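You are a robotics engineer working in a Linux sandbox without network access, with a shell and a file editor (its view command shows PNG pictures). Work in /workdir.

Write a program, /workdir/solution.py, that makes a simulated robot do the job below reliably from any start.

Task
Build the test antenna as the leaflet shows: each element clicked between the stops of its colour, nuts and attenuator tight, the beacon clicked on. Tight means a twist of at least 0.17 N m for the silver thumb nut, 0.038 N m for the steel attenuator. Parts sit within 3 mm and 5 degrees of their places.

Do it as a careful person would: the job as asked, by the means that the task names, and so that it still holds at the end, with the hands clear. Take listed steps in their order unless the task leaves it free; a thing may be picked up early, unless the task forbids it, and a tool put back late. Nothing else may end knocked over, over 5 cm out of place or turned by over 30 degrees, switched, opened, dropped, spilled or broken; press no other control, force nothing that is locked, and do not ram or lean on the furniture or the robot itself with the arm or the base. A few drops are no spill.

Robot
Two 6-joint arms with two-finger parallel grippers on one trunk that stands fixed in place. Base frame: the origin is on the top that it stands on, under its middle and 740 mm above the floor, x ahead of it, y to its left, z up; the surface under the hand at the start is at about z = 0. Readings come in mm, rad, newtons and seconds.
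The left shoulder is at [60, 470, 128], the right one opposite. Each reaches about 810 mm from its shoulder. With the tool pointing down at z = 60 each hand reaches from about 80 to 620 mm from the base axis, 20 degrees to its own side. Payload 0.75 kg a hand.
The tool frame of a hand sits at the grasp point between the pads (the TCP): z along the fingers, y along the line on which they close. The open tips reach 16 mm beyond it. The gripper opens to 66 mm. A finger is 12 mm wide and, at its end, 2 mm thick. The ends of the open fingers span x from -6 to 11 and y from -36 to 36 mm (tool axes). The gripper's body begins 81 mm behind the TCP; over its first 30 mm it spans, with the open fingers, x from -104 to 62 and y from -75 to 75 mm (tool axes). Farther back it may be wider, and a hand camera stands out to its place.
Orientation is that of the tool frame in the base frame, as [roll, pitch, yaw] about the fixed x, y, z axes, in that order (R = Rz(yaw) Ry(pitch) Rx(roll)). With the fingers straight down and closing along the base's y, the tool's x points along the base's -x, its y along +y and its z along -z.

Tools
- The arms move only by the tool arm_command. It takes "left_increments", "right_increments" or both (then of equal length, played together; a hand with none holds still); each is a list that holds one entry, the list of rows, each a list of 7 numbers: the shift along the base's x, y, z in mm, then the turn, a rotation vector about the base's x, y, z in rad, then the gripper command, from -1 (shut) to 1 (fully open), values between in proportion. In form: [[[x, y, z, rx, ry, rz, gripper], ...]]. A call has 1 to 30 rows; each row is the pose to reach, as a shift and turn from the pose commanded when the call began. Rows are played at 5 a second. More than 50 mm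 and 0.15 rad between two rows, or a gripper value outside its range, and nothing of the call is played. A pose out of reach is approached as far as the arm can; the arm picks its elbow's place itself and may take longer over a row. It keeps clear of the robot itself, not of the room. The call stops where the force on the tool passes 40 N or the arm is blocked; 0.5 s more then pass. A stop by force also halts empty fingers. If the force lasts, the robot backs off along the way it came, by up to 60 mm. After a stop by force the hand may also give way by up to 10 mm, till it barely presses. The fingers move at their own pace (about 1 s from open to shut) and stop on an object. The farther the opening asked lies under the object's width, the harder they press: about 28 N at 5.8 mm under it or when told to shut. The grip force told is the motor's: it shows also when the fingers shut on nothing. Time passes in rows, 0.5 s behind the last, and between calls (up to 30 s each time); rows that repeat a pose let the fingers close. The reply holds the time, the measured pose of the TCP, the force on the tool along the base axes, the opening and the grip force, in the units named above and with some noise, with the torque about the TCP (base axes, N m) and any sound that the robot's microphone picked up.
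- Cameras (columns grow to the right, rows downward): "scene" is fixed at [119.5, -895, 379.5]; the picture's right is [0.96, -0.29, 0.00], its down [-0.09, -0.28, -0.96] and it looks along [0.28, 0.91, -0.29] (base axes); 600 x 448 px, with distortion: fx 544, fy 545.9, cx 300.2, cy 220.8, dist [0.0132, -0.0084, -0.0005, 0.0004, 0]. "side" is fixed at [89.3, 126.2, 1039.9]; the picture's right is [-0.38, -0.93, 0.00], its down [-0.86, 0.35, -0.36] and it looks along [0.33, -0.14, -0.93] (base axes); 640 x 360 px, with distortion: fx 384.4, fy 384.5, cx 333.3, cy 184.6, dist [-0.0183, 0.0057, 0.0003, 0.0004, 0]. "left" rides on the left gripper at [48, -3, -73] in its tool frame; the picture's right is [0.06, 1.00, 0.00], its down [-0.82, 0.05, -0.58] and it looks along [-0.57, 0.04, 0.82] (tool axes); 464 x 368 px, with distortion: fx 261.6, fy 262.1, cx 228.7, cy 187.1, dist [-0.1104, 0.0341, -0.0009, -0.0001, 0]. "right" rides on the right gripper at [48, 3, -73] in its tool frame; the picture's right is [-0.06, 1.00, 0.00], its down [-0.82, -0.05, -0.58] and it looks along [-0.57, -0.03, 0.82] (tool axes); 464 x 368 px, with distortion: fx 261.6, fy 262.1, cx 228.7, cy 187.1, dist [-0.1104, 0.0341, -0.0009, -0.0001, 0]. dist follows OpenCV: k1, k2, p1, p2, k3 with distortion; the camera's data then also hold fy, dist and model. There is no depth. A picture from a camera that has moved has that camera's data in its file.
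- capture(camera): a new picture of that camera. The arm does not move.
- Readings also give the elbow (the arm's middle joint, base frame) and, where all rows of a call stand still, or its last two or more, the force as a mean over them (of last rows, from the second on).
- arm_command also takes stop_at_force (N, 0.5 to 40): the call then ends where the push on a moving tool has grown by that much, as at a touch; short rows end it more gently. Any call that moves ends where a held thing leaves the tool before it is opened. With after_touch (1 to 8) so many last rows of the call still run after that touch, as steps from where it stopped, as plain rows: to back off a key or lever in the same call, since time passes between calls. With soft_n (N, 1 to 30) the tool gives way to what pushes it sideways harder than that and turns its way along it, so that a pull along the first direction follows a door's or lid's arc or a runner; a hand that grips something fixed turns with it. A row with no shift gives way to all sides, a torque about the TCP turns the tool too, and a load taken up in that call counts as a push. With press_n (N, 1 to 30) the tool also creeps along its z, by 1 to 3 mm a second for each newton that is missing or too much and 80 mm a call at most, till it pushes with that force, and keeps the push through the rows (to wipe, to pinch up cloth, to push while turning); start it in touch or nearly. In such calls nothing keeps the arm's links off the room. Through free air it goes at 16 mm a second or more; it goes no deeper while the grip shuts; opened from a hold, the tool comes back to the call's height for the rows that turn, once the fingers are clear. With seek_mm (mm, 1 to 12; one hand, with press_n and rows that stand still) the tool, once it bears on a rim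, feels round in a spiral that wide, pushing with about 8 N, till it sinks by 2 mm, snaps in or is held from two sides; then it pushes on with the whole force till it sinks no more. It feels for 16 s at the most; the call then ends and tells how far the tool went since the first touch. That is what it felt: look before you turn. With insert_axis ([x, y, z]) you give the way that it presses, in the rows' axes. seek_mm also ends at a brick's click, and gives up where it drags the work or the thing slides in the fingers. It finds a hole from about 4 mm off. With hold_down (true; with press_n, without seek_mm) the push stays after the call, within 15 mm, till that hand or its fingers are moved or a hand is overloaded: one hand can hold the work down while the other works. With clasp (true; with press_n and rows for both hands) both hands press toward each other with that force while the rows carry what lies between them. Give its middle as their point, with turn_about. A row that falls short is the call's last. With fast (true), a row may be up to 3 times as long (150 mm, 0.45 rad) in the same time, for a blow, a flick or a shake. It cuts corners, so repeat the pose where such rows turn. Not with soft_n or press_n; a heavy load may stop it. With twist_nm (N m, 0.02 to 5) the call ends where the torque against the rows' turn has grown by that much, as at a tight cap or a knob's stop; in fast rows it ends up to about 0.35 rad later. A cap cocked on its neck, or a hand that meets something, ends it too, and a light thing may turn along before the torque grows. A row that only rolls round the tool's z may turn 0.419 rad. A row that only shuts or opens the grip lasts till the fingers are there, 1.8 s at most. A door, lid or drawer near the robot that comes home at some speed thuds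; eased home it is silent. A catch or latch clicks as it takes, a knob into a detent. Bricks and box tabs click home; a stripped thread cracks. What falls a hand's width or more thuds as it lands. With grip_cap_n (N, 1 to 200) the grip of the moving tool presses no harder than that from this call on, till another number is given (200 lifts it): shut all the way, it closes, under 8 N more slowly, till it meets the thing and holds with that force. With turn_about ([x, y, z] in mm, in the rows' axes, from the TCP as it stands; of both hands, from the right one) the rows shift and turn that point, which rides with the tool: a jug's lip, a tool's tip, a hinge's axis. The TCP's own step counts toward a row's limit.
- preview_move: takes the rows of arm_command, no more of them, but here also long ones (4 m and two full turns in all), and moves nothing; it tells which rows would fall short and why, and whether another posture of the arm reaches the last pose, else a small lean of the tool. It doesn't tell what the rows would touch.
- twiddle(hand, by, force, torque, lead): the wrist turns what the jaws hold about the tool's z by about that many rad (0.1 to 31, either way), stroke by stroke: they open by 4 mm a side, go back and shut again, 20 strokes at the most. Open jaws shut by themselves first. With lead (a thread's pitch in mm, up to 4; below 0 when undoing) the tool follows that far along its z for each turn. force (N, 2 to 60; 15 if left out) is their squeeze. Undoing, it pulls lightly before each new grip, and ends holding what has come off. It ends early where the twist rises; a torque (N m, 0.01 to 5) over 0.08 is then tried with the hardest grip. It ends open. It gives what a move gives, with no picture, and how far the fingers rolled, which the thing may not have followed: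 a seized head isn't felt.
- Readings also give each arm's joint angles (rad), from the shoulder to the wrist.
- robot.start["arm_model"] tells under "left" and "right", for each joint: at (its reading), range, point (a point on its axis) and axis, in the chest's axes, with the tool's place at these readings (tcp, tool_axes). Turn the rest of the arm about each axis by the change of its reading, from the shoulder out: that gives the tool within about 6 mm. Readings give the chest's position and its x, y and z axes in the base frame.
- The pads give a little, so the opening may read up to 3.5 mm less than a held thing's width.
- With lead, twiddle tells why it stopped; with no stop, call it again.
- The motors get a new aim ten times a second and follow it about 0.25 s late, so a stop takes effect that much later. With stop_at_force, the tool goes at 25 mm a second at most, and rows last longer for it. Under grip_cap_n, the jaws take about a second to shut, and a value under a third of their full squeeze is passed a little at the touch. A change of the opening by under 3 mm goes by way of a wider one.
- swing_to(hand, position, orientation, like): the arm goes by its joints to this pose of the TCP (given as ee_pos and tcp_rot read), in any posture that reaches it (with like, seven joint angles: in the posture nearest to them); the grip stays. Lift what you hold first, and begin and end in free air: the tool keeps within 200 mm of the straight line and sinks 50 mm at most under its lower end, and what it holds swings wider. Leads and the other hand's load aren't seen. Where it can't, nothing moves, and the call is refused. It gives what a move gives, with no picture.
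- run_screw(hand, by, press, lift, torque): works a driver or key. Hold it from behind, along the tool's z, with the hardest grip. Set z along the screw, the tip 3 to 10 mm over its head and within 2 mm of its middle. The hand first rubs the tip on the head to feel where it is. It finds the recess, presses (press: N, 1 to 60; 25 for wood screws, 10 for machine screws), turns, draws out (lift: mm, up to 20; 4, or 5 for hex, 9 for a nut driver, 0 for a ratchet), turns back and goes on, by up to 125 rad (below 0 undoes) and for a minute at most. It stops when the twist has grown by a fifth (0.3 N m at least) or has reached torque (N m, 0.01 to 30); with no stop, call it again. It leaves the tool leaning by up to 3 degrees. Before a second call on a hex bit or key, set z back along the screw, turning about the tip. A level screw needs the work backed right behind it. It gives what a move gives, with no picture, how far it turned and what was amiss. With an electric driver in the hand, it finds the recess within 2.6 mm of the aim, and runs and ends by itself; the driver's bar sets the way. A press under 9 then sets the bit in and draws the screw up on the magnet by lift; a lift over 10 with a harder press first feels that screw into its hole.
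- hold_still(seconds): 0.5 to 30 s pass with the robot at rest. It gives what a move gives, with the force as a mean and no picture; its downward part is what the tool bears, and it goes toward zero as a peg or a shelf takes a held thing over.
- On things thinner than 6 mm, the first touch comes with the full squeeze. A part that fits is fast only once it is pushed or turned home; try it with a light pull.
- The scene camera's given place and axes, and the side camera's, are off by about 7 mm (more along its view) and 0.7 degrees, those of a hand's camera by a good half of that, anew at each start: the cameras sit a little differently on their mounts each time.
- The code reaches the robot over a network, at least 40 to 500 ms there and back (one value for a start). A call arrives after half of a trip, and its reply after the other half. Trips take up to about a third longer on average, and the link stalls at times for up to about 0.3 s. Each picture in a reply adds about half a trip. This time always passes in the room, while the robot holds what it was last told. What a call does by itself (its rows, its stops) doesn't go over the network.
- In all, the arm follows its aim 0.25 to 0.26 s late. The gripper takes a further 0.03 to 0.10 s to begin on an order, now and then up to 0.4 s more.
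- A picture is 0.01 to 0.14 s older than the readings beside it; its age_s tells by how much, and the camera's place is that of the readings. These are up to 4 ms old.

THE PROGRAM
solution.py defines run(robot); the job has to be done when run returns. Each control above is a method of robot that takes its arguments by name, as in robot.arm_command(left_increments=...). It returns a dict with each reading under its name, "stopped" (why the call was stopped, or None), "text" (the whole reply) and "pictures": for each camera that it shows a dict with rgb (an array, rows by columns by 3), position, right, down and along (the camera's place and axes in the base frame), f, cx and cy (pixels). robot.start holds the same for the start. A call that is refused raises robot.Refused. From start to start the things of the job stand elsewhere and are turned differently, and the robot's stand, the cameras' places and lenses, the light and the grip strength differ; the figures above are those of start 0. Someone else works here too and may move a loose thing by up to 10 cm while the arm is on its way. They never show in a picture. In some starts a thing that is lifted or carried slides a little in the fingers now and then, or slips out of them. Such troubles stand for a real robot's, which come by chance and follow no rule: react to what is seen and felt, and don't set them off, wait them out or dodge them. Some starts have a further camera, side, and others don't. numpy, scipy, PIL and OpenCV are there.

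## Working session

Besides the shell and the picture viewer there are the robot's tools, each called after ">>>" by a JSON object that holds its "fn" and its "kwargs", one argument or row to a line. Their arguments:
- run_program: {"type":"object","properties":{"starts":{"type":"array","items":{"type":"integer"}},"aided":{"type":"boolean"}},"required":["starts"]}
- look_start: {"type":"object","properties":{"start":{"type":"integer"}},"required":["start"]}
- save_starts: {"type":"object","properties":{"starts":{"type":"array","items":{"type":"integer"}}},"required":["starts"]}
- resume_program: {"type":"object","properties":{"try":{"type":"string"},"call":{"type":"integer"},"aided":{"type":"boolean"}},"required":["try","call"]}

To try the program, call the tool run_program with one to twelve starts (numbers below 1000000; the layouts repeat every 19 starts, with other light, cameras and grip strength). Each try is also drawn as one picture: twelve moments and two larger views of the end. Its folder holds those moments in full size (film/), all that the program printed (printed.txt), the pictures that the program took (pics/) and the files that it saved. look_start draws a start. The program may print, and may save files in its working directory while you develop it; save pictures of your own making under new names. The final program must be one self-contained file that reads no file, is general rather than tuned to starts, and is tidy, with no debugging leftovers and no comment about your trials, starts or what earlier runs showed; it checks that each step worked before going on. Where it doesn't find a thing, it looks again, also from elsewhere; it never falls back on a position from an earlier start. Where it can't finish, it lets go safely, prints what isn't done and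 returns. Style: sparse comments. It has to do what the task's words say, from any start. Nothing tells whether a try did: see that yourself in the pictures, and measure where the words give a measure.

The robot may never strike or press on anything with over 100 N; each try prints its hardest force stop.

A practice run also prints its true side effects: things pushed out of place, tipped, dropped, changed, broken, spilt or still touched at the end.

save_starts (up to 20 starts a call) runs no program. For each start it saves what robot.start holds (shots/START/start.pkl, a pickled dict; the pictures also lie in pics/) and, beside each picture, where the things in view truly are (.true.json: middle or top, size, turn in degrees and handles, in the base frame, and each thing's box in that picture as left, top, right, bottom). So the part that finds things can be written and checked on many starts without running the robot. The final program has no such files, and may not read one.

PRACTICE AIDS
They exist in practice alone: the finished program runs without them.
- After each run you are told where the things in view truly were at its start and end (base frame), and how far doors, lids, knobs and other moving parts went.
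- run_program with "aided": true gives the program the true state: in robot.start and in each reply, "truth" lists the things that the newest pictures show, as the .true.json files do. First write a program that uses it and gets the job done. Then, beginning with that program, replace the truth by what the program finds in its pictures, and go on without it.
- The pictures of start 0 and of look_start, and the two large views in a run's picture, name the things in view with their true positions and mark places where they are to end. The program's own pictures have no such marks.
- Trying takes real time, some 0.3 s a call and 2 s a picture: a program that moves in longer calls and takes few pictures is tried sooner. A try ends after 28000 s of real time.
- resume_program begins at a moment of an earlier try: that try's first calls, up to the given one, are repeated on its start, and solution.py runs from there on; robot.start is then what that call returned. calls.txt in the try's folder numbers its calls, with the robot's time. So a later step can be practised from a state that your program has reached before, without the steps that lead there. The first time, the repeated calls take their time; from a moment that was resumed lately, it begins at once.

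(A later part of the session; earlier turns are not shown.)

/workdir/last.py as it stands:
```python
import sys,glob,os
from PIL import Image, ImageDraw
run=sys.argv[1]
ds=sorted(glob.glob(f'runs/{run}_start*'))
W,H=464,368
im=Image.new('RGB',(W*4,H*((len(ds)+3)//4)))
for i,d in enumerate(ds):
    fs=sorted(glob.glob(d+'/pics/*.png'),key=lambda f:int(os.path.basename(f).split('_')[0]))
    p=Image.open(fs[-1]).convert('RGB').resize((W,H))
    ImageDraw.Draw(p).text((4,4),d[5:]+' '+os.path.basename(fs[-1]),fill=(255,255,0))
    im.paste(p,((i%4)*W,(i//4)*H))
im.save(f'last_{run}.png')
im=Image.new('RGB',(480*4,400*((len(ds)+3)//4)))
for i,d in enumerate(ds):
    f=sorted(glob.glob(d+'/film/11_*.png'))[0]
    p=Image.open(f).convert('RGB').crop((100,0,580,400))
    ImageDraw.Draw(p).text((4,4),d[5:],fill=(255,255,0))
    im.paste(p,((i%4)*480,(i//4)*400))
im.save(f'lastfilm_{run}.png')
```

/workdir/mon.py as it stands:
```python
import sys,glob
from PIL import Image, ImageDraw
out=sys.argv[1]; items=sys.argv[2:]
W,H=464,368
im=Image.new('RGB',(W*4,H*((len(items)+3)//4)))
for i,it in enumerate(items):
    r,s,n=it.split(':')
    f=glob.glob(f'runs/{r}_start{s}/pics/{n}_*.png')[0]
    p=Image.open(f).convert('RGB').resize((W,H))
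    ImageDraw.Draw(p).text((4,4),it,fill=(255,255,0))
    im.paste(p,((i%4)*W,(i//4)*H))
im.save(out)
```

>>> {"fn": "run_program", "kwargs": {
  "starts": [343,344,345,346,347,348,349,31415,98765,424242,654321,777001]
}}

```text
start 343: the program ran to its end; ended at 1496 s after 857 calls; force stops 0; side effects: none; picture: runs/062_start343/film.png
truly, at the start (base frame, mm): aluminium boom middle [273.0, 40.0, 24.0], turned -90.0 degrees; black post middle [154.0, 259.0, 23.0], turned 96.0 degrees; cream bush middle [237.0, 255.0, 14.0], turned -11.0 degrees; black post middle [502.0, 107.0, 23.0], turned -18.0 degrees; silver thumb nut middle [295.0, 276.0, 15.0], turned -90.0 degrees; silver thumb nut middle [295.0, -196.0, 15.0], turned -90.0 degrees; black reflector middle [206.0, -213.0, 16.0], turned 121.0 degrees; white dipole middle [192.0, 312.0, 20.0], turned 70.0 degrees; brown director middle [516.0, -263.0, 16.0], turned 17.0 degrees; red director middle [205.0, 65.0, 16.0], turned -7.0 degrees; orange director middle [473.0, -259.0, 24.0], turned -15.0 degrees; yellow director middle [363.0, 282.0, 24.0], turned -156.0 degrees; green director middle [502.0, -24.0, 16.0], turned 172.0 degrees; blue director middle [500.0, 355.0, 16.0], turned 171.0 degrees; purple director middle [365.0, 393.0, 24.0], turned 167.0 degrees; steel attenuator middle [450.0, 100.0, 25.0], turned -90.0 degrees
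truly, at the end (base frame, mm): aluminium boom middle [365.0, 40.0, 89.0], turned -90.0 degrees; black post middle [366.0, 215.0, 45.0], turned -129.0 degrees; cream bush middle [366.0, 215.0, 74.0], turned 93.0 degrees; black post middle [365.0, -136.0, 45.0], turned 37.0 degrees; cream bush middle [365.0, -136.0, 74.0], turned 8.0 degrees; silver thumb nut middle [365.0, 216.0, 102.0], turned -9.0 degrees; silver thumb nut middle [365.0, -136.0, 102.0], turned 63.0 degrees; black reflector middle [365.0, 178.0, 102.0], turned 89.0 degrees; white dipole middle [365.0, 142.0, 105.0], turned 90.0 degrees; brown director middle [365.0, 104.0, 102.0], turned -89.0 degrees; red director middle [365.0, 70.0, 102.0], turned -90.0 degrees; orange director middle [365.0, 36.0, 102.0], turned 89.0 degrees; yellow director middle [365.0, 2.0, 102.0], turned -88.0 degrees; green director middle [365.0, -32.0, 102.0], turned 90.0 degrees; blue director middle [365.0, -66.0, 102.0], turned 90.0 degrees; purple director middle [365.0, -100.0, 102.0], turned 90.0 degrees
Trouble: the bush is no longer where it was
The nut is tight at 0.39 N m.
The nut is tight at 0.38 N m.
Trouble: an element came loose
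The attenuator is tight at 0.10 N m.
The antenna is built.

start 344: the program ran to its end; ended at 1329 s after 803 calls; force stops 0; side effects: none; picture: runs/062_start344/film.png
truly, at the start (base frame, mm): aluminium boom middle [273.0, -110.0, 24.0], turned -90.0 degrees; black post middle [168.0, 3.0, 23.0], turned 12.0 degrees; cream bush middle [113.0, -44.0, 6.0], turned -111.0 degrees; black post middle [382.0, -352.0, 31.0], turned 122.0 degrees; cream bush middle [131.0, -154.0, 6.0], turned -127.0 degrees; silver thumb nut middle [306.0, 114.0, 15.0], turned -136.0 degrees; silver thumb nut middle [295.0, -346.0, 15.0], turned -90.0 degrees; black reflector middle [434.0, -460.0, 24.0], turned 66.0 degrees; white dipole middle [196.0, 234.0, 20.0], turned -22.0 degrees; brown director middle [499.0, -278.0, 20.0], turned -82.0 degrees; red director middle [529.0, 154.0, 16.0], turned 10.0 degrees; orange director middle [500.0, -397.0, 16.0], turned -176.0 degrees; yellow director middle [194.0, 143.0, 16.0], turned 7.0 degrees; green director middle [236.0, -424.0, 24.0], turned 1.0 degrees; blue director middle [359.0, 253.0, 24.0], turned -115.0 degrees; purple director middle [240.0, 126.0, 24.0], turned 34.0 degrees
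truly, at the end (base frame, mm): aluminium boom middle [365.0, -110.0, 89.0], turned -90.0 degrees; black post middle [366.0, 66.0, 45.0], turned -82.0 degrees; cream bush middle [366.0, 66.0, 74.0], turned -67.0 degrees; black post middle [365.0, -286.0, 45.0], turned 139.0 degrees; cream bush middle [364.0, -286.0, 74.0], turned -171.0 degrees; silver thumb nut middle [365.0, 66.0, 102.0], turned -25.0 degrees; silver thumb nut middle [365.0, -286.0, 102.0], turned -127.0 degrees; black reflector middle [365.0, 28.0, 102.0], turned 91.0 degrees; white dipole middle [365.0, -8.0, 105.0], turned -91.0 degrees; brown director middle [365.0, -46.0, 102.0], turned -90.0 degrees; red director middle [365.0, -80.0, 102.0], turned -89.0 degrees; orange director middle [365.0, -114.0, 102.0], turned -89.0 degrees; yellow director middle [365.0, -148.0, 102.0], turned -89.0 degrees; green director middle [365.0, -182.0, 102.0], turned 91.0 degrees; blue director middle [364.0, -216.0, 102.0], turned 91.0 degrees; purple director middle [364.0, -250.0, 102.0], turned -92.0 degrees
The nut is tight at 0.47 N m.
The nut is tight at 0.40 N m.
Trouble: the fingers didn't shut on the attenuator as they should
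The attenuator is tight at 0.19 N m.
The antenna is built.

start 345: the program ran to its end; ended at 1559 s after 781 calls; force stops 0; side effects: none; picture: runs/062_start345/film.png
truly, at the start (base frame, mm): aluminium boom middle [273.0, -60.0, 24.0], turned -90.0 degrees; black post middle [191.0, 93.0, 23.0], turned 42.0 degrees; cream bush middle [678.0, 201.0, 6.0], turned -173.0 degrees; black post middle [127.0, -220.0, 23.0], turned -174.0 degrees; cream bush middle [237.0, -152.0, 14.0], turned 30.0 degrees; silver thumb nut middle [295.0, 176.0, 15.0], turned -90.0 degrees; silver thumb nut middle [309.0, -281.0, 15.0], turned -2.0 degrees; black reflector middle [514.0, -408.0, 16.0], turned 107.0 degrees; white dipole middle [503.0, 210.0, 20.0], turned 78.0 degrees; brown director middle [261.0, -346.0, 24.0], turned -57.0 degrees; red director middle [482.0, 7.0, 24.0], turned 19.0 degrees; orange director middle [452.0, -208.0, 24.0], turned 18.0 degrees; yellow director middle [247.0, 191.0, 24.0], turned 37.0 degrees; green director middle [187.0, -360.0, 16.0], turned -129.0 degrees; blue director middle [186.0, 179.0, 16.0], turned -6.0 degrees; purple director middle [406.0, 282.0, 24.0], turned -51.0 degrees
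truly, at the end (base frame, mm): aluminium boom middle [365.0, -61.0, 89.0], turned -90.0 degrees; black post middle [366.0, 115.0, 45.0], turned -35.0 degrees; cream bush middle [366.0, 115.0, 74.0], turned -97.0 degrees; black post middle [365.0, -237.0, 45.0], turned 51.0 degrees; cream bush middle [365.0, -237.0, 74.0], turned 16.0 degrees; silver thumb nut middle [366.0, 115.0, 102.0], turned 67.0 degrees; silver thumb nut middle [365.0, -237.0, 102.0], turned 15.0 degrees; black reflector middle [366.0, 77.0, 102.0], turned 90.0 degrees; white dipole middle [366.0, 41.0, 105.0], turned 90.0 degrees; brown director middle [366.0, 3.0, 102.0], turned 91.0 degrees; red director middle [365.0, -31.0, 102.0], turned 91.0 degrees; orange director middle [365.0, -65.0, 102.0], turned -89.0 degrees; yellow director middle [365.0, -99.0, 102.0], turned 91.0 degrees; green director middle [365.0, -133.0, 102.0], turned -89.0 degrees; blue director middle [365.0, -167.0, 102.0], turned -92.0 degrees; purple director middle [365.0, -201.0, 102.0], turned -89.0 degrees
The nut is tight at 0.38 N m.
The nut is tight at 0.39 N m.
The attenuator is tight at 0.12 N m.
The antenna is built.

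start 346: the program ran to its end; ended at 1659 s after 839 calls; force stops 0; side effects: none; picture: runs/062_start346/film.png
truly, at the start (base frame, mm): aluminium boom middle [273.0, -60.0, 24.0], turned -90.0 degrees; black post middle [470.0, 70.0, 31.0], turned -128.0 degrees; cream bush middle [425.0, 176.0, 14.0], turned -27.0 degrees; black post middle [161.0, -41.0, 23.0], turned -150.0 degrees; cream bush middle [238.0, -133.0, 14.0], turned 8.0 degrees; silver thumb nut middle [312.0, 173.0, 15.0], turned -63.0 degrees; silver thumb nut middle [295.0, -296.0, 15.0], turned -90.0 degrees; black reflector middle [503.0, -344.0, 16.0], turned -95.0 degrees; white dipole middle [508.0, 267.0, 22.0], turned 130.0 degrees; brown director middle [339.0, -360.0, 24.0], turned 120.0 degrees; red director middle [194.0, 153.0, 7.0], turned -25.0 degrees; orange director middle [508.0, -415.0, 16.0], turned -114.0 degrees; yellow director middle [194.0, 235.0, 16.0], turned -150.0 degrees; green director middle [203.0, -318.0, 16.0], turned -149.0 degrees; blue director middle [530.0, 188.0, 16.0], turned 101.0 degrees; purple director middle [212.0, -15.0, 20.0], turned 140.0 degrees
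truly, at the end (base frame, mm): aluminium boom middle [365.0, -60.0, 89.0], turned -90.0 degrees; black post middle [366.0, 116.0, 45.0], turned -98.0 degrees; cream bush middle [366.0, 116.0, 74.0], turned 167.0 degrees; black post middle [365.0, -237.0, 45.0], turned -179.0 degrees; cream bush middle [365.0, -236.0, 74.0], turned 23.0 degrees; silver thumb nut middle [365.0, 116.0, 102.0], turned -41.0 degrees; silver thumb nut middle [365.0, -236.0, 102.0], turned -144.0 degrees; black reflector middle [365.0, 78.0, 102.0], turned -90.0 degrees; white dipole middle [365.0, 42.0, 105.0], turned 90.0 degrees; brown director middle [365.0, 4.0, 102.0], turned -90.0 degrees; red director middle [365.0, -30.0, 102.0], turned 91.0 degrees; orange director middle [365.0, -64.0, 102.0], turned -89.0 degrees; yellow director middle [365.0, -98.0, 102.0], turned -88.0 degrees; green director middle [365.0, -132.0, 102.0], turned 89.0 degrees; blue director middle [365.0, -166.0, 102.0], turned -90.0 degrees; purple director middle [365.0, -200.0, 102.0], turned -89.0 degrees
The nut is tight at 0.38 N m.
The nut is tight at 0.35 N m.
Trouble: an element came loose
The attenuator is tight at 0.11 N m.
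The antenna is built.

start 347: the program ran to its end; ended at 1512 s after 804 calls; force stops 0; side effects: none; picture: runs/062_start347/film.png
truly, at the start (base frame, mm): aluminium boom middle [273.0, -10.0, 24.0], turned -90.0 degrees; black post middle [626.0, 288.0, 23.0], turned -82.0 degrees; cream bush middle [472.0, 168.0, 14.0], turned -106.0 degrees; black post middle [466.0, -300.0, 31.0], turned 178.0 degrees; cream bush middle [150.0, -213.0, 6.0], turned 148.0 degrees; silver thumb nut middle [312.0, 144.0, 15.0], turned -1.0 degrees; silver thumb nut middle [305.0, -256.0, 15.0], turned 76.0 degrees; black reflector middle [177.0, -287.0, 16.0], turned -173.0 degrees; white dipole middle [499.0, 260.0, 20.0], turned -13.0 degrees; brown director middle [389.0, -351.0, 24.0], turned 36.0 degrees; red director middle [190.0, 338.0, 16.0], turned -171.0 degrees; orange director middle [496.0, -124.0, 16.0], turned -168.0 degrees; yellow director middle [185.0, 208.0, 16.0], turned -39.0 degrees; green director middle [166.0, -154.0, 16.0], turned 165.0 degrees; blue director middle [240.0, 293.0, 24.0], turned -106.0 degrees; purple director middle [182.0, 126.0, 16.0], turned 167.0 degrees
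truly, at the end (base frame, mm): aluminium boom middle [365.0, -9.0, 89.0], turned -90.0 degrees; black post middle [366.0, 166.0, 45.0], turned -5.0 degrees; cream bush middle [365.0, 166.0, 74.0], turned -167.0 degrees; black post middle [366.0, -185.0, 45.0], turned -16.0 degrees; cream bush middle [366.0, -186.0, 74.0], turned -140.0 degrees; silver thumb nut middle [366.0, 166.0, 102.0], turned -165.0 degrees; silver thumb nut middle [366.0, -186.0, 102.0], turned 59.0 degrees; black reflector middle [366.0, 129.0, 102.0], turned 88.0 degrees; white dipole middle [366.0, 93.0, 105.0], turned 90.0 degrees; brown director middle [366.0, 55.0, 102.0], turned 91.0 degrees; red director middle [365.0, 21.0, 102.0], turned 91.0 degrees; orange director middle [365.0, -13.0, 102.0], turned -90.0 degrees; yellow director middle [365.0, -47.0, 102.0], turned -90.0 degrees; green director middle [365.0, -81.0, 102.0], turned -90.0 degrees; blue director middle [365.0, -115.0, 102.0], turned -90.0 degrees; purple director middle [365.0, -149.0, 102.0], turned 89.0 degrees
Trouble: stopped in row 8 (right hand): the held thing left the tool; the commanded pose is now the measured one
The nut is tight at 0.44 N m.
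The nut is tight at 0.39 N m.
The attenuator is tight at 0.14 N m.
The antenna is built.

start 348: the program ran to its end; ended at 1637 s after 845 calls; force stops 1, the hardest at 40 N; side effects: none; picture: runs/062_start348/film.png
truly, at the start (base frame, mm): aluminium boom middle [273.0, -60.0, 24.0], turned -90.0 degrees; black post middle [383.0, 188.0, 31.0], turned 33.0 degrees; cream bush middle [490.0, 73.0, 12.0], turned 86.0 degrees; black post middle [159.0, -71.0, 23.0], turned 126.0 degrees; cream bush middle [139.0, -25.0, 6.0], turned 15.0 degrees; silver thumb nut middle [295.0, 176.0, 15.0], turned -90.0 degrees; silver thumb nut middle [295.0, -296.0, 15.0], turned -90.0 degrees; black reflector middle [207.0, -269.0, 16.0], turned 108.0 degrees; white dipole middle [199.0, 240.0, 20.0], turned -26.0 degrees; brown director middle [375.0, -333.0, 24.0], turned -89.0 degrees; red director middle [258.0, 231.0, 24.0], turned 26.0 degrees; orange director middle [184.0, -320.0, 16.0], turned 94.0 degrees; yellow director middle [501.0, 275.0, 16.0], turned 93.0 degrees; green director middle [507.0, -65.0, 7.0], turned -140.0 degrees; blue director middle [200.0, 82.0, 16.0], turned -116.0 degrees; purple director middle [466.0, 194.0, 24.0], turned 123.0 degrees
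truly, at the end (base frame, mm): aluminium boom middle [366.0, -60.0, 89.0], turned -90.0 degrees; black post middle [366.0, 116.0, 45.0], turned -73.0 degrees; cream bush middle [366.0, 116.0, 74.0], turned 131.0 degrees; black post middle [365.0, -235.0, 45.0], turned -142.0 degrees; cream bush middle [366.0, -236.0, 74.0], turned -47.0 degrees; silver thumb nut middle [366.0, 117.0, 102.0], turned 163.0 degrees; silver thumb nut middle [365.0, -235.0, 102.0], turned -4.0 degrees; black reflector middle [366.0, 78.0, 102.0], turned -91.0 degrees; white dipole middle [366.0, 42.0, 105.0], turned -90.0 degrees; brown director middle [366.0, 4.0, 102.0], turned 91.0 degrees; red director middle [366.0, -30.0, 102.0], turned -89.0 degrees; orange director middle [366.0, -64.0, 102.0], turned -90.0 degrees; yellow director middle [366.0, -98.0, 102.0], turned -90.0 degrees; green director middle [365.0, -132.0, 102.0], turned 90.0 degrees; blue director middle [365.0, -166.0, 102.0], turned -92.0 degrees; purple director middle [365.0, -200.0, 102.0], turned 88.0 degrees
The nut is tight at 0.23 N m.
The nut is tight at 0.44 N m.
The attenuator is tight at 0.10 N m.
The antenna is built.

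start 349: the program ran to its end; ended at 1477 s after 910 calls; force stops 0; side effects: none; picture: runs/062_start349/film.png
truly, at the start (base frame, mm): aluminium boom middle [273.0, -60.0, 24.0], turned -90.0 degrees; black post middle [478.0, 35.0, 31.0], turned -81.0 degrees; cream bush middle [165.0, 141.0, 6.0], turned -122.0 degrees; black post middle [191.0, -326.0, 23.0], turned -44.0 degrees; cream bush middle [462.0, -185.0, 14.0], turned -178.0 degrees; silver thumb nut middle [299.0, 158.0, 15.0], turned 11.0 degrees; silver thumb nut middle [280.0, -282.0, 15.0], turned 87.0 degrees; black reflector middle [529.0, -331.0, 16.0], turned -115.0 degrees; white dipole middle [418.0, 284.0, 28.0], turned 125.0 degrees; brown director middle [185.0, -397.0, 16.0], turned -147.0 degrees; red director middle [183.0, 183.0, 7.0], turned 49.0 degrees; orange director middle [175.0, -252.0, 16.0], turned 60.0 degrees; yellow director middle [508.0, 206.0, 16.0], turned -91.0 degrees; green director middle [421.0, -317.0, 24.0], turned 171.0 degrees; blue director middle [349.0, 221.0, 24.0], turned -44.0 degrees; purple director middle [207.0, 289.0, 16.0], turned 36.0 degrees
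truly, at the end (base frame, mm): aluminium boom middle [365.0, -61.0, 89.0], turned -90.0 degrees; black post middle [366.0, 116.0, 45.0], turned -155.0 degrees; cream bush middle [366.0, 116.0, 74.0], turned -165.0 degrees; black post middle [366.0, -236.0, 45.0], turned -163.0 degrees; cream bush middle [366.0, -236.0, 74.0], turned 152.0 degrees; silver thumb nut middle [365.0, 116.0, 102.0], turned -91.0 degrees; silver thumb nut middle [365.0, -236.0, 102.0], turned -19.0 degrees; black reflector middle [365.0, 77.0, 102.0], turned -90.0 degrees; white dipole middle [365.0, 41.0, 105.0], turned -90.0 degrees; brown director middle [365.0, 3.0, 102.0], turned 90.0 degrees; red director middle [365.0, -31.0, 102.0], turned -90.0 degrees; orange director middle [365.0, -65.0, 102.0], turned -89.0 degrees; yellow director middle [365.0, -99.0, 102.0], turned -92.0 degrees; green director middle [365.0, -133.0, 102.0], turned -89.0 degrees; blue director middle [365.0, -167.0, 102.0], turned -89.0 degrees; purple director middle [365.0, -201.0, 102.0], turned 91.0 degrees
Trouble: the attenuator is no longer where it was
The nut is tight at 0.27 N m.
The nut is tight at 0.37 N m.
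Trouble: the brown element is no longer where it was
Trouble: an element came loose
Trouble: an element came loose
The attenuator is tight at 0.13 N m.
The antenna is built.

start 31415: the program ran to its end; ended at 1415 s after 756 calls; force stops 0; side effects: none; picture: runs/062_start31415/film.png
truly, at the start (base frame, mm): aluminium boom middle [273.0, 40.0, 24.0], turned -90.0 degrees; black post middle [306.0, 98.0, 31.0], turned -174.0 degrees; cream bush middle [369.0, 400.0, 14.0], turned -16.0 degrees; black post middle [235.0, -238.0, 31.0], turned -72.0 degrees; cream bush middle [163.0, -291.0, 6.0], turned -170.0 degrees; silver thumb nut middle [293.0, 292.0, 15.0], turned 25.0 degrees; silver thumb nut middle [279.0, -180.0, 15.0], turned 126.0 degrees; black reflector middle [404.0, -218.0, 24.0], turned -20.0 degrees; white dipole middle [521.0, 324.0, 20.0], turned -16.0 degrees; brown director middle [530.0, -286.0, 16.0], turned -141.0 degrees; red director middle [209.0, 141.0, 16.0], turned 76.0 degrees; orange director middle [433.0, -78.0, 24.0], turned -26.0 degrees; yellow director middle [198.0, 191.0, 16.0], turned 71.0 degrees; green director middle [177.0, -148.0, 16.0], turned -45.0 degrees; blue director middle [510.0, 192.0, 7.0], turned -174.0 degrees; purple director middle [413.0, 330.0, 24.0], turned 121.0 degrees
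truly, at the end (base frame, mm): aluminium boom middle [365.0, 40.0, 89.0], turned -90.0 degrees; black post middle [365.0, 216.0, 45.0], turned -159.0 degrees; cream bush middle [366.0, 216.0, 74.0], turned 0.0 degrees; black post middle [365.0, -136.0, 45.0], turned 153.0 degrees; cream bush middle [365.0, -136.0, 74.0], turned -65.0 degrees; silver thumb nut middle [365.0, 216.0, 102.0], turned -25.0 degrees; silver thumb nut middle [365.0, -136.0, 102.0], turned 29.0 degrees; black reflector middle [365.0, 178.0, 102.0], turned -89.0 degrees; white dipole middle [365.0, 142.0, 105.0], turned -90.0 degrees; brown director middle [365.0, 104.0, 102.0], turned -92.0 degrees; red director middle [365.0, 70.0, 102.0], turned -88.0 degrees; orange director middle [365.0, 36.0, 102.0], turned -88.0 degrees; yellow director middle [365.0, 2.0, 102.0], turned -88.0 degrees; green director middle [365.0, -32.0, 102.0], turned 92.0 degrees; blue director middle [365.0, -66.0, 102.0], turned 91.0 degrees; purple director middle [365.0, -100.0, 102.0], turned 89.0 degrees
The nut is tight at 0.28 N m.
The nut is tight at 0.28 N m.
The attenuator is tight at 0.21 N m.
The antenna is built.

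start 98765: the program ran to its end; ended at 1717 s after 923 calls; force stops 0; side effects: none; picture: runs/062_start98765/film.png
truly, at the start (base frame, mm): aluminium boom middle [273.0, -60.0, 24.0], turned -90.0 degrees; black post middle [191.0, 93.0, 23.0], turned 42.0 degrees; cream bush middle [678.0, 201.0, 6.0], turned -173.0 degrees; black post middle [127.0, -220.0, 23.0], turned -174.0 degrees; cream bush middle [237.0, -152.0, 14.0], turned 30.0 degrees; silver thumb nut middle [295.0, 176.0, 15.0], turned -90.0 degrees; silver thumb nut middle [309.0, -281.0, 15.0], turned -2.0 degrees; black reflector middle [514.0, -408.0, 16.0], turned 107.0 degrees; white dipole middle [503.0, 210.0, 20.0], turned 78.0 degrees; brown director middle [261.0, -346.0, 24.0], turned -57.0 degrees; red director middle [482.0, 7.0, 24.0], turned 19.0 degrees; orange director middle [452.0, -208.0, 24.0], turned 18.0 degrees; yellow director middle [247.0, 191.0, 24.0], turned 37.0 degrees; green director middle [187.0, -360.0, 16.0], turned -129.0 degrees; blue director middle [186.0, 179.0, 16.0], turned -6.0 degrees; purple director middle [406.0, 282.0, 24.0], turned -51.0 degrees
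truly, at the end (base frame, mm): aluminium boom middle [365.0, -60.0, 89.0], turned -90.0 degrees; black post middle [366.0, 115.0, 45.0], turned -38.0 degrees; cream bush middle [366.0, 115.0, 74.0], turned -82.0 degrees; black post middle [366.0, -236.0, 45.0], turned 51.0 degrees; cream bush middle [365.0, -237.0, 74.0], turned -141.0 degrees; silver thumb nut middle [366.0, 116.0, 102.0], turned 154.0 degrees; silver thumb nut middle [366.0, -236.0, 102.0], turned 4.0 degrees; black reflector middle [366.0, 78.0, 102.0], turned -89.0 degrees; white dipole middle [366.0, 42.0, 105.0], turned 90.0 degrees; brown director middle [365.0, 4.0, 102.0], turned 91.0 degrees; red director middle [365.0, -30.0, 102.0], turned 91.0 degrees; orange director middle [365.0, -64.0, 102.0], turned -89.0 degrees; yellow director middle [365.0, -98.0, 102.0], turned -89.0 degrees; green director middle [365.0, -132.0, 102.0], turned 90.0 degrees; blue director middle [365.0, -166.0, 102.0], turned -88.0 degrees; purple director middle [365.0, -200.0, 102.0], turned -89.0 degrees
The nut is tight at 0.43 N m.
The nut is tight at 0.44 N m.
Trouble: an element came loose
Trouble: an element came loose
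Trouble: an element came loose
Trouble: an element came loose
The attenuator is tight at 0.15 N m.
The antenna is built.

start 424242: the program ran to its end; ended at 1430 s after 752 calls; force stops 0; side effects: none; picture: runs/062_start424242/film.png
truly, at the start (base frame, mm): aluminium boom middle [215.0, -14.0, 17.0], turned 104.0 degrees; black post middle [441.0, 66.0, 31.0], turned 104.0 degrees; cream bush middle [441.0, -46.0, 14.0], turned 31.0 degrees; black post middle [385.0, -287.0, 31.0], turned -29.0 degrees; cream bush middle [476.0, -277.0, 14.0], turned 29.0 degrees; silver thumb nut middle [295.0, 176.0, 15.0], turned -90.0 degrees; silver thumb nut middle [277.0, -279.0, 15.0], turned -95.0 degrees; black reflector middle [305.0, -424.0, 24.0], turned -86.0 degrees; white dipole middle [352.0, 286.0, 28.0], turned -27.0 degrees; brown director middle [337.0, -335.0, 24.0], turned 84.0 degrees; red director middle [346.0, 199.0, 24.0], turned 175.0 degrees; orange director middle [234.0, -379.0, 24.0], turned 178.0 degrees; yellow director middle [407.0, 260.0, 25.0], turned 0.0 degrees; green director middle [192.0, -357.0, 16.0], turned -4.0 degrees; blue director middle [169.0, 236.0, 16.0], turned 170.0 degrees; purple director middle [513.0, 206.0, 16.0], turned -59.0 degrees
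truly, at the end (base frame, mm): aluminium boom middle [365.0, -60.0, 89.0], turned -90.0 degrees; black post middle [366.0, 115.0, 45.0], turned 89.0 degrees; cream bush middle [366.0, 115.0, 74.0], turned -59.0 degrees; black post middle [364.0, -237.0, 45.0], turned -91.0 degrees; cream bush middle [364.0, -237.0, 74.0], turned -77.0 degrees; silver thumb nut middle [366.0, 115.0, 102.0], turned -7.0 degrees; silver thumb nut middle [365.0, -237.0, 102.0], turned -31.0 degrees; black reflector middle [365.0, 78.0, 102.0], turned 90.0 degrees; white dipole middle [365.0, 42.0, 105.0], turned -90.0 degrees; brown director middle [365.0, 4.0, 102.0], turned -92.0 degrees; red director middle [365.0, -30.0, 102.0], turned -89.0 degrees; orange director middle [365.0, -64.0, 102.0], turned -89.0 degrees; yellow director middle [365.0, -98.0, 102.0], turned 89.0 degrees; green director middle [364.0, -132.0, 102.0], turned 89.0 degrees; blue director middle [364.0, -166.0, 102.0], turned -91.0 degrees; purple director middle [364.0, -200.0, 102.0], turned -91.0 degrees
The nut is tight at 0.40 N m.
The nut is tight at 0.39 N m.
Trouble: an element came loose
The attenuator is tight at 0.10 N m.
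The antenna is built.

start 654321: the program ran to its end; ended at 1526 s after 816 calls; force stops 0; side effects: none; picture: runs/062_start654321/film.png
truly, at the start (base frame, mm): aluminium boom middle [188.0, -63.0, 14.0], turned 100.0 degrees; black post middle [456.0, -15.0, 31.0], turned -134.0 degrees; cream bush middle [293.0, 64.0, 14.0], turned 123.0 degrees; black post middle [262.0, -183.0, 31.0], turned 122.0 degrees; cream bush middle [281.0, -255.0, 14.0], turned -91.0 degrees; silver thumb nut middle [295.0, 126.0, 15.0], turned -90.0 degrees; silver thumb nut middle [295.0, -346.0, 15.0], turned -90.0 degrees; black reflector middle [182.0, -330.0, 16.0], turned -20.0 degrees; white dipole middle [438.0, 138.0, 28.0], turned 114.0 degrees; brown director middle [368.0, -396.0, 24.0], turned -63.0 degrees; red director middle [534.0, 142.0, 16.0], turned -65.0 degrees; orange director middle [239.0, -334.0, 24.0], turned -120.0 degrees; yellow director middle [176.0, 216.0, 16.0], turned 79.0 degrees; green director middle [240.0, -448.0, 24.0], turned 4.0 degrees; blue director middle [293.0, -81.0, 24.0], turned -72.0 degrees; purple director middle [304.0, 175.0, 24.0], turned -128.0 degrees
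truly, at the end (base frame, mm): aluminium boom middle [366.0, -109.0, 89.0], turned -90.0 degrees; black post middle [366.0, 66.0, 45.0], turned 134.0 degrees; cream bush middle [365.0, 66.0, 74.0], turned -143.0 degrees; black post middle [366.0, -286.0, 45.0], turned 101.0 degrees; cream bush middle [366.0, -286.0, 74.0], turned 176.0 degrees; silver thumb nut middle [366.0, 66.0, 102.0], turned -4.0 degrees; silver thumb nut middle [365.0, -286.0, 102.0], turned -50.0 degrees; black reflector middle [366.0, 29.0, 102.0], turned 90.0 degrees; white dipole middle [366.0, -7.0, 105.0], turned 90.0 degrees; brown director middle [366.0, -45.0, 102.0], turned 91.0 degrees; red director middle [366.0, -79.0, 102.0], turned 91.0 degrees; orange director middle [366.0, -113.0, 102.0], turned 91.0 degrees; yellow director middle [366.0, -147.0, 102.0], turned -89.0 degrees; green director middle [366.0, -181.0, 102.0], turned 91.0 degrees; blue director middle [366.0, -215.0, 102.0], turned -90.0 degrees; purple director middle [366.0, -249.0, 102.0], turned 90.0 degrees
Trouble: the bush is no longer where it was
The nut is tight at 0.47 N m.
The nut is tight at 0.35 N m.
The attenuator is tight at 0.18 N m.
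The antenna is built.

start 777001: the program ran to its end; ended at 1550 s after 803 calls; force stops 0; side effects: none; picture: runs/062_start777001/film.png
truly, at the start (base frame, mm): aluminium boom middle [197.0, -125.0, 14.0], turned 80.0 degrees; black post middle [556.0, 215.0, 23.0], turned -175.0 degrees; cream bush middle [163.0, 159.0, 6.0], turned -69.0 degrees; black post middle [291.0, -159.0, 31.0], turned 130.0 degrees; cream bush middle [493.0, 11.0, 11.0], turned -102.0 degrees; silver thumb nut middle [295.0, 176.0, 15.0], turned -90.0 degrees; silver thumb nut middle [295.0, -296.0, 15.0], turned -90.0 degrees; black reflector middle [529.0, -403.0, 16.0], turned -170.0 degrees; white dipole middle [455.0, 260.0, 29.0], turned 0.0 degrees; brown director middle [254.0, -362.0, 24.0], turned 74.0 degrees; red director middle [505.0, 278.0, 16.0], turned 135.0 degrees; orange director middle [466.0, -237.0, 24.0], turned 64.0 degrees; yellow director middle [468.0, 82.0, 24.0], turned 108.0 degrees; green director middle [335.0, -380.0, 25.0], turned 0.0 degrees; blue director middle [213.0, 173.0, 19.0], turned 37.0 degrees; purple director middle [173.0, 250.0, 16.0], turned -177.0 degrees
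truly, at the end (base frame, mm): aluminium boom middle [366.0, -60.0, 89.0], turned -90.0 degrees; black post middle [365.0, 116.0, 45.0], turned 154.0 degrees; cream bush middle [366.0, 116.0, 74.0], turned -159.0 degrees; black post middle [365.0, -235.0, 45.0], turned 99.0 degrees; cream bush middle [365.0, -236.0, 74.0], turned -176.0 degrees; silver thumb nut middle [365.0, 116.0, 102.0], turned 125.0 degrees; silver thumb nut middle [365.0, -236.0, 102.0], turned -80.0 degrees; black reflector middle [366.0, 78.0, 102.0], turned 90.0 degrees; white dipole middle [366.0, 42.0, 105.0], turned 90.0 degrees; brown director middle [366.0, 4.0, 102.0], turned -89.0 degrees; red director middle [366.0, -30.0, 102.0], turned 90.0 degrees; orange director middle [366.0, -64.0, 102.0], turned 91.0 degrees; yellow director middle [366.0, -98.0, 102.0], turned -89.0 degrees; green director middle [366.0, -132.0, 102.0], turned -89.0 degrees; blue director middle [366.0, -166.0, 102.0], turned -89.0 degrees; purple director middle [366.0, -200.0, 102.0], turned -89.0 degrees
Trouble: stopped in row 1 (right hand): the held thing left the tool; the commanded pose is now the measured one
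The nut is tight at 0.42 N m.
The nut is tight at 0.29 N m.
The attenuator is tight at 0.16 N m.
The antenna is built.
```

```bash
cd /workdir && python3 last.py 062 && for s in 347 348 777001; do echo == $s; grep -v -E '(arm_command|capture)$' runs/062_start$s/calls.txt | cut -c1-200 | head -20; ls runs/062_start$s/pics/*.png | xargs -n1 basename | tr '\n' ' ' | sed 's/.png//g; s/_left/L/g; s/_right/R/g'; echo; done
```

```text
== 347
165 339.5 s hold_still
000L 000R 000_scene 000_side 006L 008L 011L 013L 016L 020R 022R 025R 027R 030R 033R 037R 040R 042R 046L 048L 051L 053L 056L 059L 064R 066R 068R 071R 073R 078L 081L 092L 109L 112R 115R 123R 139R 143L 145L 154L 163L 166R 168R 175R 183R 187R 189R 199R 201R 203R 205R 208R 210R 214R 216R 222R 234R 237L 239L 245L 354L 357R 359R 365R 461R 464L 466L 473L 480L 484R 486R 493R 498R 503L 505L 514L 525L 528R 531R 536R 547R 551L 553L 558L 570L 574R 576R 586R 597R 601L 603L 609L 619L 624R 626R 631R 642R 646L 648L 653L 659L 663R 665R 671R 677R 679R 681R 688R 698R 701L 703L 713L 718L 720L 722L 730L 818L 823R 825R 835R 840R 845L 847L 853L 859L 
== 348
220 467.5 s hold_still
000L 000R 000_scene 000_side 006L 008L 011L 013L 016L 020R 022R 025R 027R 030R 033R 035R 038R 040R 044R 048L 051L 053L 056L 058L 061L 063L 065L 068L 070L 073L 075L 077L 080L 084L 086L 088L 091L 093L 100L 111L 115R 117R 125R 137R 142L 144L 154L 167L 172R 174R 180R 193R 196R 198R 204R 209R 212R 214R 224R 235R 238L 240L 247L 343L 347R 349R 355R 464R 467L 469L 475L 487L 492R 494R 500R 505R 508L 510L 518L 528L 532R 534R 541R 552R 562R 572R 580R 585L 587L 593L 600L 604R 606R 613R 624R 628L 630L 635L 640L 644R 646R 654R 663R 665R 667R 675R 680R 683R 685R 691R 696R 698R 700R 706R 717R 720R 722R 732R 741R 745L 747L 753L 758L 761R 763R 769R 780R 785L 787L 793L 878L 882R 884R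 891R 898R 
== 777001
188 393.5 s hold_still
000L 000R 000_scene 000_side 006L 008L 011L 013L 016L 020R 022R 025R 027R 030R 033R 035R 038R 042R 045R 049L 052L 054L 057L 060L 062L 066R 068R 071R 073R 075R 078R 080R 082R 085R 087R 092L 094L 101L 114L 118R 120R 127R 143R 147L 149L 155L 165L 171R 173R 179R 187R 191L 193L 199L 205L 208R 210R 225R 227R 230R 233L 235L 239R 242R 244R 252R 260R 263L 265L 271L 367L 371R 373R 379R 478R 481L 483L 490L 501L 505R 508R 518R 523R 526L 528L 539L 545L 549R 551R 557R 565R 570L 572L 578L 588L 592R 594R 601R 609R 613L 615L 625L 630L 634R 636R 644R 655R 657R 659R 668R 677R 680L 682L 688L 693L 697R 699R 706R 717R 720L 722L 727L 732L 735R 737R 742R 750R 753L 755L 761L 836L 840R 842R 851R 860R 
```

View /workdir/last_062.png

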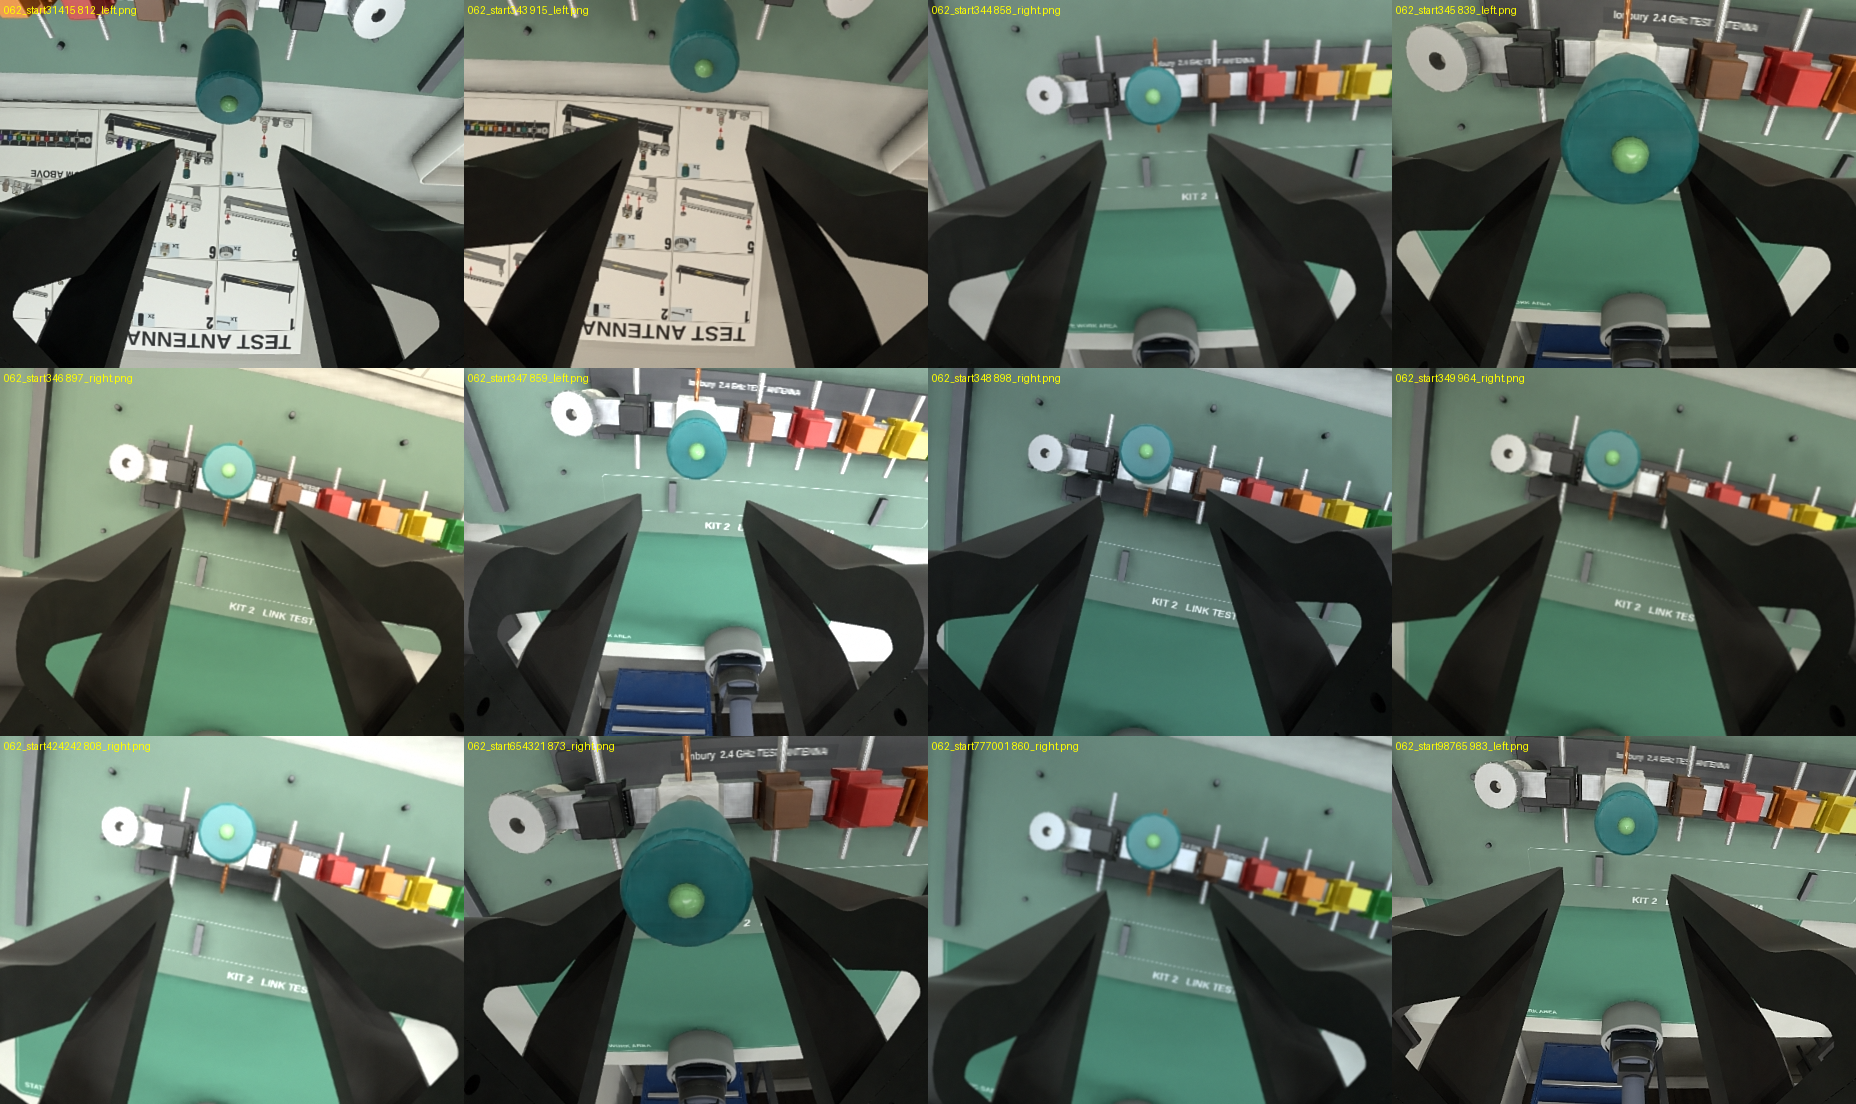

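```bash
cd /workdir && python3 mon.py mon_062a.png 062:347:189 062:347:199 062:347:205 062:347:216 062:777001:210 062:777001:225 062:777001:230 062:777001:244 062:348:541 062:348:552 062:348:562 062:348:572 062:348:580 062:348:224 062:348:235 062:348:343; cat runs/062_start348/printed.txt; grep -c "came loose" runs/06[12]_*/printed.txt | awk -F: '{s+=$2; n+=($2>0)} END{print s, n}'; cat runs/06[12]_*/printed.txt | grep Trouble | sort | uniq -c; cat runs/06[12]_*/printed.txt | grep "nut is tight" | awk '{print $6}' | sort -n | tr '\n' ' '; echo; cat runs/06[12]_*/printed.txt | grep "attenuator is tight" | awk '{print $6}' | sort -n | tr '\n' ' '; echo; sed -n 589,730p solution.py
```

```text
The nut is tight at 0.23 N m.
The nut is tight at 0.44 N m.
The attenuator is tight at 0.10 N m.
The antenna is built.
23 14
     23 Trouble: an element came loose
      1 Trouble: something is in the way of the fingers at the attenuator
      1 Trouble: stopped in row 1 (right hand): the held thing left the tool; the commanded pose is now the measured one
      1 Trouble: stopped in row 8 (right hand): the held thing left the tool; the commanded pose is now the measured one
      1 Trouble: the attenuator is no longer where it was
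      2 Trouble: the beacon doesn't sit right in the fingers
      1 Trouble: the brown element is no longer where it was
      4 Trouble: the bush is no longer where it was
      1 Trouble: the fingers didn't shut on the attenuator as they should
      1 Trouble: the post is not in its place
0.23 0.24 0.27 0.28 0.28 0.29 0.29 0.31 0.31 0.35 0.35 0.36 0.36 0.36 0.37 0.37 0.38 0.38 0.38 0.38 0.38 0.38 0.39 0.39 0.39 0.39 0.39 0.39 0.40 0.40 0.40 0.41 0.41 0.41 0.41 0.42 0.42 0.42 0.43 0.44 0.44 0.44 0.44 0.44 0.45 0.47 0.47 0.56 
0.10 0.10 0.10 0.11 0.12 0.12 0.13 0.13 0.13 0.14 0.14 0.15 0.16 0.17 0.17 0.17 0.18 0.19 0.19 0.21 0.22 0.22 0.23 0.23 
    # ---- moves

    def lag(self, q):
        """The middle and half width of the band within which a command leaves each joint at rest."""
        origins, axes, T = self.chain(q)
        load = np.zeros(6)
        for kg, middle, n in ((0.8, 0.3 * origins[1] + 0.7 * origins[2], 2),
                              (0.85, 0.4 * origins[2] + 0.6 * origins[3], 3), (0.9, at(T, [-12, 0, -125]), 5)):
            load[:n] -= 9.81e-3 * kg * np.cross(axes[:n], middle - origins[:n])[:, 2]
        band = DEG * ([0.16, 0.53, 0.03, 0.15, 0.23, 0.25] + abs(load) * [0, 0.08, 0.13, 0.25, 0.4, 0])
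        return self.trim[:6] - GIVE * load, np.clip(band + self.trim[6:], 0.5 * band, 2 * band)

    def aim(self, q, push, press=0.0):
        """The command for joint angles q, each pushed toward an edge of its band, and bearing down by press (N)."""
        middle, band = self.lag(q)
        if press:
            middle = middle - GIVE * press * self.jacobian(self.tool(q)[:3, 3], q)[2] / 1000
        return self.chain(q + middle + band * push)[2]

    def restart(self, mm=2.0):
        self.command = shifted(self.aim(self.q, 0), -3 * EZ)
        self.doubt[12:] = self.doubt[:, 12:] = 0
        self.doubt[12:, 12:] = spread(mm, mm / 4)

    def learn(self, before, push):
        """A Kalman update of the bands and of the commanded pose, from where the joints came to rest."""
        moved = self.q - before
        far = min(abs(moved[:5]).max(), 0.5)
        way = np.sign(push) * (abs(push) > 0.75) * (abs(moved) > 0.1 * DEG)
        middle, band = self.lag(self.q)
        rest = self.q + middle + way * band
        T = self.chain(rest)[2]
        back = np.linalg.pinv(self.jacobian(self.tool(rest)[:3, 3], rest))
        miss = back @ np.r_[self.command[:3, 3] - T[:3, 3], rotvec(self.command @ inv(T))]
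        miss -= np.clip(miss, -0.8 * band, 0.8 * band) * (way == 0)
        self.doubt += np.diag(np.r_[(0.01 + 0.5 * far) * JITTER ** 2, 0.05 * far * JITTER ** 2, np.zeros(6)])
        H = np.c_[np.eye(6), np.diag(way), back[:, :3], back[:, 3:] @ T[:3, :3]][miss != 0]
        noise = np.diag((JITTER ** 2 * (1 + 2 * far + (way == 0)))[miss != 0])
        gain = self.doubt @ H.T @ np.linalg.inv(H @ self.doubt @ H.T + noise)
        x = gain @ miss[miss != 0]
        self.doubt -= gain @ H @ self.doubt
        self.trim += x[:12]
        self.command = shifted(self.command @ pose(R=rot(-x[15:])), -x[12:15])

    def row(self, T, before=np.zeros(7)):
        turn = rotvec(T @ inv(self.command))
        turn = min(turn, turn - 2 * np.pi * unit(turn), key=lambda v: norm(v - before[3:6]))
        return np.r_[T[:3, 3] - self.command[:3, 3], turn, np.clip(2 * self.opening / OPEN - 1, -1, 1)].tolist()

    def send(self, rows, last, **options):
        try:
            self.read(self.robot.arm_command(**{self.name + "_increments": [rows]}, **options))
        except self.robot.Refused as refusal:
            raise Trouble(refusal) from refusal
        self.command = last
        return self.reply["stopped"]

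    def play(self, path, opening=None, push=None, touching=False, press=0.0, **options):
        """Plays joint angles row by row, leaving idle joints to their friction. Tells of a stop while touching."""
        self.opening = self.opening if opening is None else opening
        before, q, way, aim, rows = self.q, self.q, np.zeros(6), self.command, []
        stride = 3 if options.get("fast") else 1
        for i, goal in enumerate(path):
            goal = np.clip(goal, self.lowest - 0.08, HIGHEST + 0.04)
            way = np.clip(way + (goal - q) / (0.1 * DEG), -1, 1) if push is None else np.resize(push, (i + 1, 6))[i]
            new = self.aim(goal, way, press)
            shift, turn = new[:3, 3] - aim[:3, 3], rotvec(new @ inv(aim))
            n = int(max(norm(shift) / 49, norm(turn) / 0.145) / stride) + 1
            rows += [pose(aim[:3, 3] + shift * k / n, rot(turn * k / n) @ aim[:3, :3]) for k in range(1, n + 1)]
            q, aim = goal, new
        while rows:
            steps = []
            while rows and len(steps) < 30 and (not steps or norm(steps[-1][3:6]) < 1.7 + stride):
                T = rows.pop(0)
                steps.append(self.row(T, *steps[-1:]))
            stop = self.send(steps, T, **options)
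            if stop:
                self.read(self.robot.hold_still(seconds=0.5))
                self.restart()
                if not touching or self.held and SLIPPED in stop:
                    raise Trouble(stop)
                return stop
            if touching and "pop" in str(self.reply.get("heard")):
                break
        if not touching:
            if norm((self.tool() - self.tool(q))[:3, 3]) > 15:
                self.restart(8.0)
                raise Trouble("the hand fell short of its aim")
            self.learn(before, way)
        return None

    def between(self, a, b, pace=35.0):
        """Joint angles from a to b, at most pace mm apart."""
        T = [self.tool(a + (b - a) * t) for t in np.linspace(0, 1, 4)]
        n = 3 * max(max(norm(v[:3, 3] - u[:3, 3]) / pace, norm(rotvec(v @ inv(u))) / 0.125) for u, v in zip(T, T[1:]))
        return list(np.linspace(a, b, int(n) + 2)[1:])

    def straight(self, A, B, pace=20.0):
        shift, turn = B[:3, 3] - A[:3, 3], rotvec(B @ inv(A))
        n = int(max(norm(shift) / pace, norm(turn) / 0.125)) + 1
        return [self.joints(pose(A[:3, 3] + shift * k / n, rot(turn * k / n) @ A[:3, :3])) for k in range(1, n + 1)]

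    def line(self, T, pace=20.0, **options):
        return self.play(self.straight(self.tool(), T, pace), **options)

    def grip(self, opening, **options):
        """Takes the strain off the joints, then moves the fingers."""
        slack = self.aim(self.q, 0)
        first, self.opening = self.row(slack), opening
        if self.send([first, self.row(slack), self.row(slack)], slack, **options):
            self.restart()

    def roll(self, to, pace=0.41, press=0.0, **options):
        path = np.linspace(self.q, self.q + ROLL * (to - self.q[5]), int(abs(to - self.q[5]) / pace) + 2)
        push = ROLL * np.sign(to - self.q[5]) + SHOULDER * bool(press)
        return self.play([path[0], *path] if press else path[1:], push=push, press=press, fast=pace > 0.14, **options)

    def bear(self, press, **options):
        """Bears down, easing the joints each way in turn so that a chamfer can guide the hand. Gives how far it sank."""
        top = self.tool()[2, 3]
        self.play([self.q] * len(EASING), push=EASING, press=press, touching=True, **options)
        return top - self.tool()[2, 3]

    def settle(self, T, point=TIP, mm=(0.5, 0.5, 1.2), deg=(1, 1, 1), tries=5, **options):
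        """Corrects until a point of the tool is where the pose T has it, with as few joints as will do."""
        tolerance = np.r_[mm, np.array(deg) * DEG]
        for attempt in range(tries + 1):
            now = self.tool()
            error = np.r_[at(T, point) - at(now, point), rotvec(T @ inv(now))] / tolerance
            if abs(error).max() < 1 or attempt == tries:
                return abs(error).max()
            J = self.jacobian(at(now, point)) / tolerance[:, None]
            middle, band = self.lag(self.q)
            was, choices = (self.angles(self.command) - self.q - middle) / band, []
            for free in list(itertools.product((1, 0), repeat=6))[:-1]:
                dq = np.linalg.lstsq(J * free, error, rcond=None)[0] * free
                push = np.where(dq == 0, was, np.sign(dq) * np.clip(np.sign(dq) * was, 0.8, 2))
                stir = abs(dq + (push - was) * band) @ [500, 500, 400, 215, 215, 60]
                choices.append((stir + 0.1 * sum(free) + 8 * np.sum((J @ dq - error) ** 4), *dq, *push))
            dq, push = np.reshape(min(choices)[1:], (2, 6))
            self.play([self.q + dq], push=push, **options)
```

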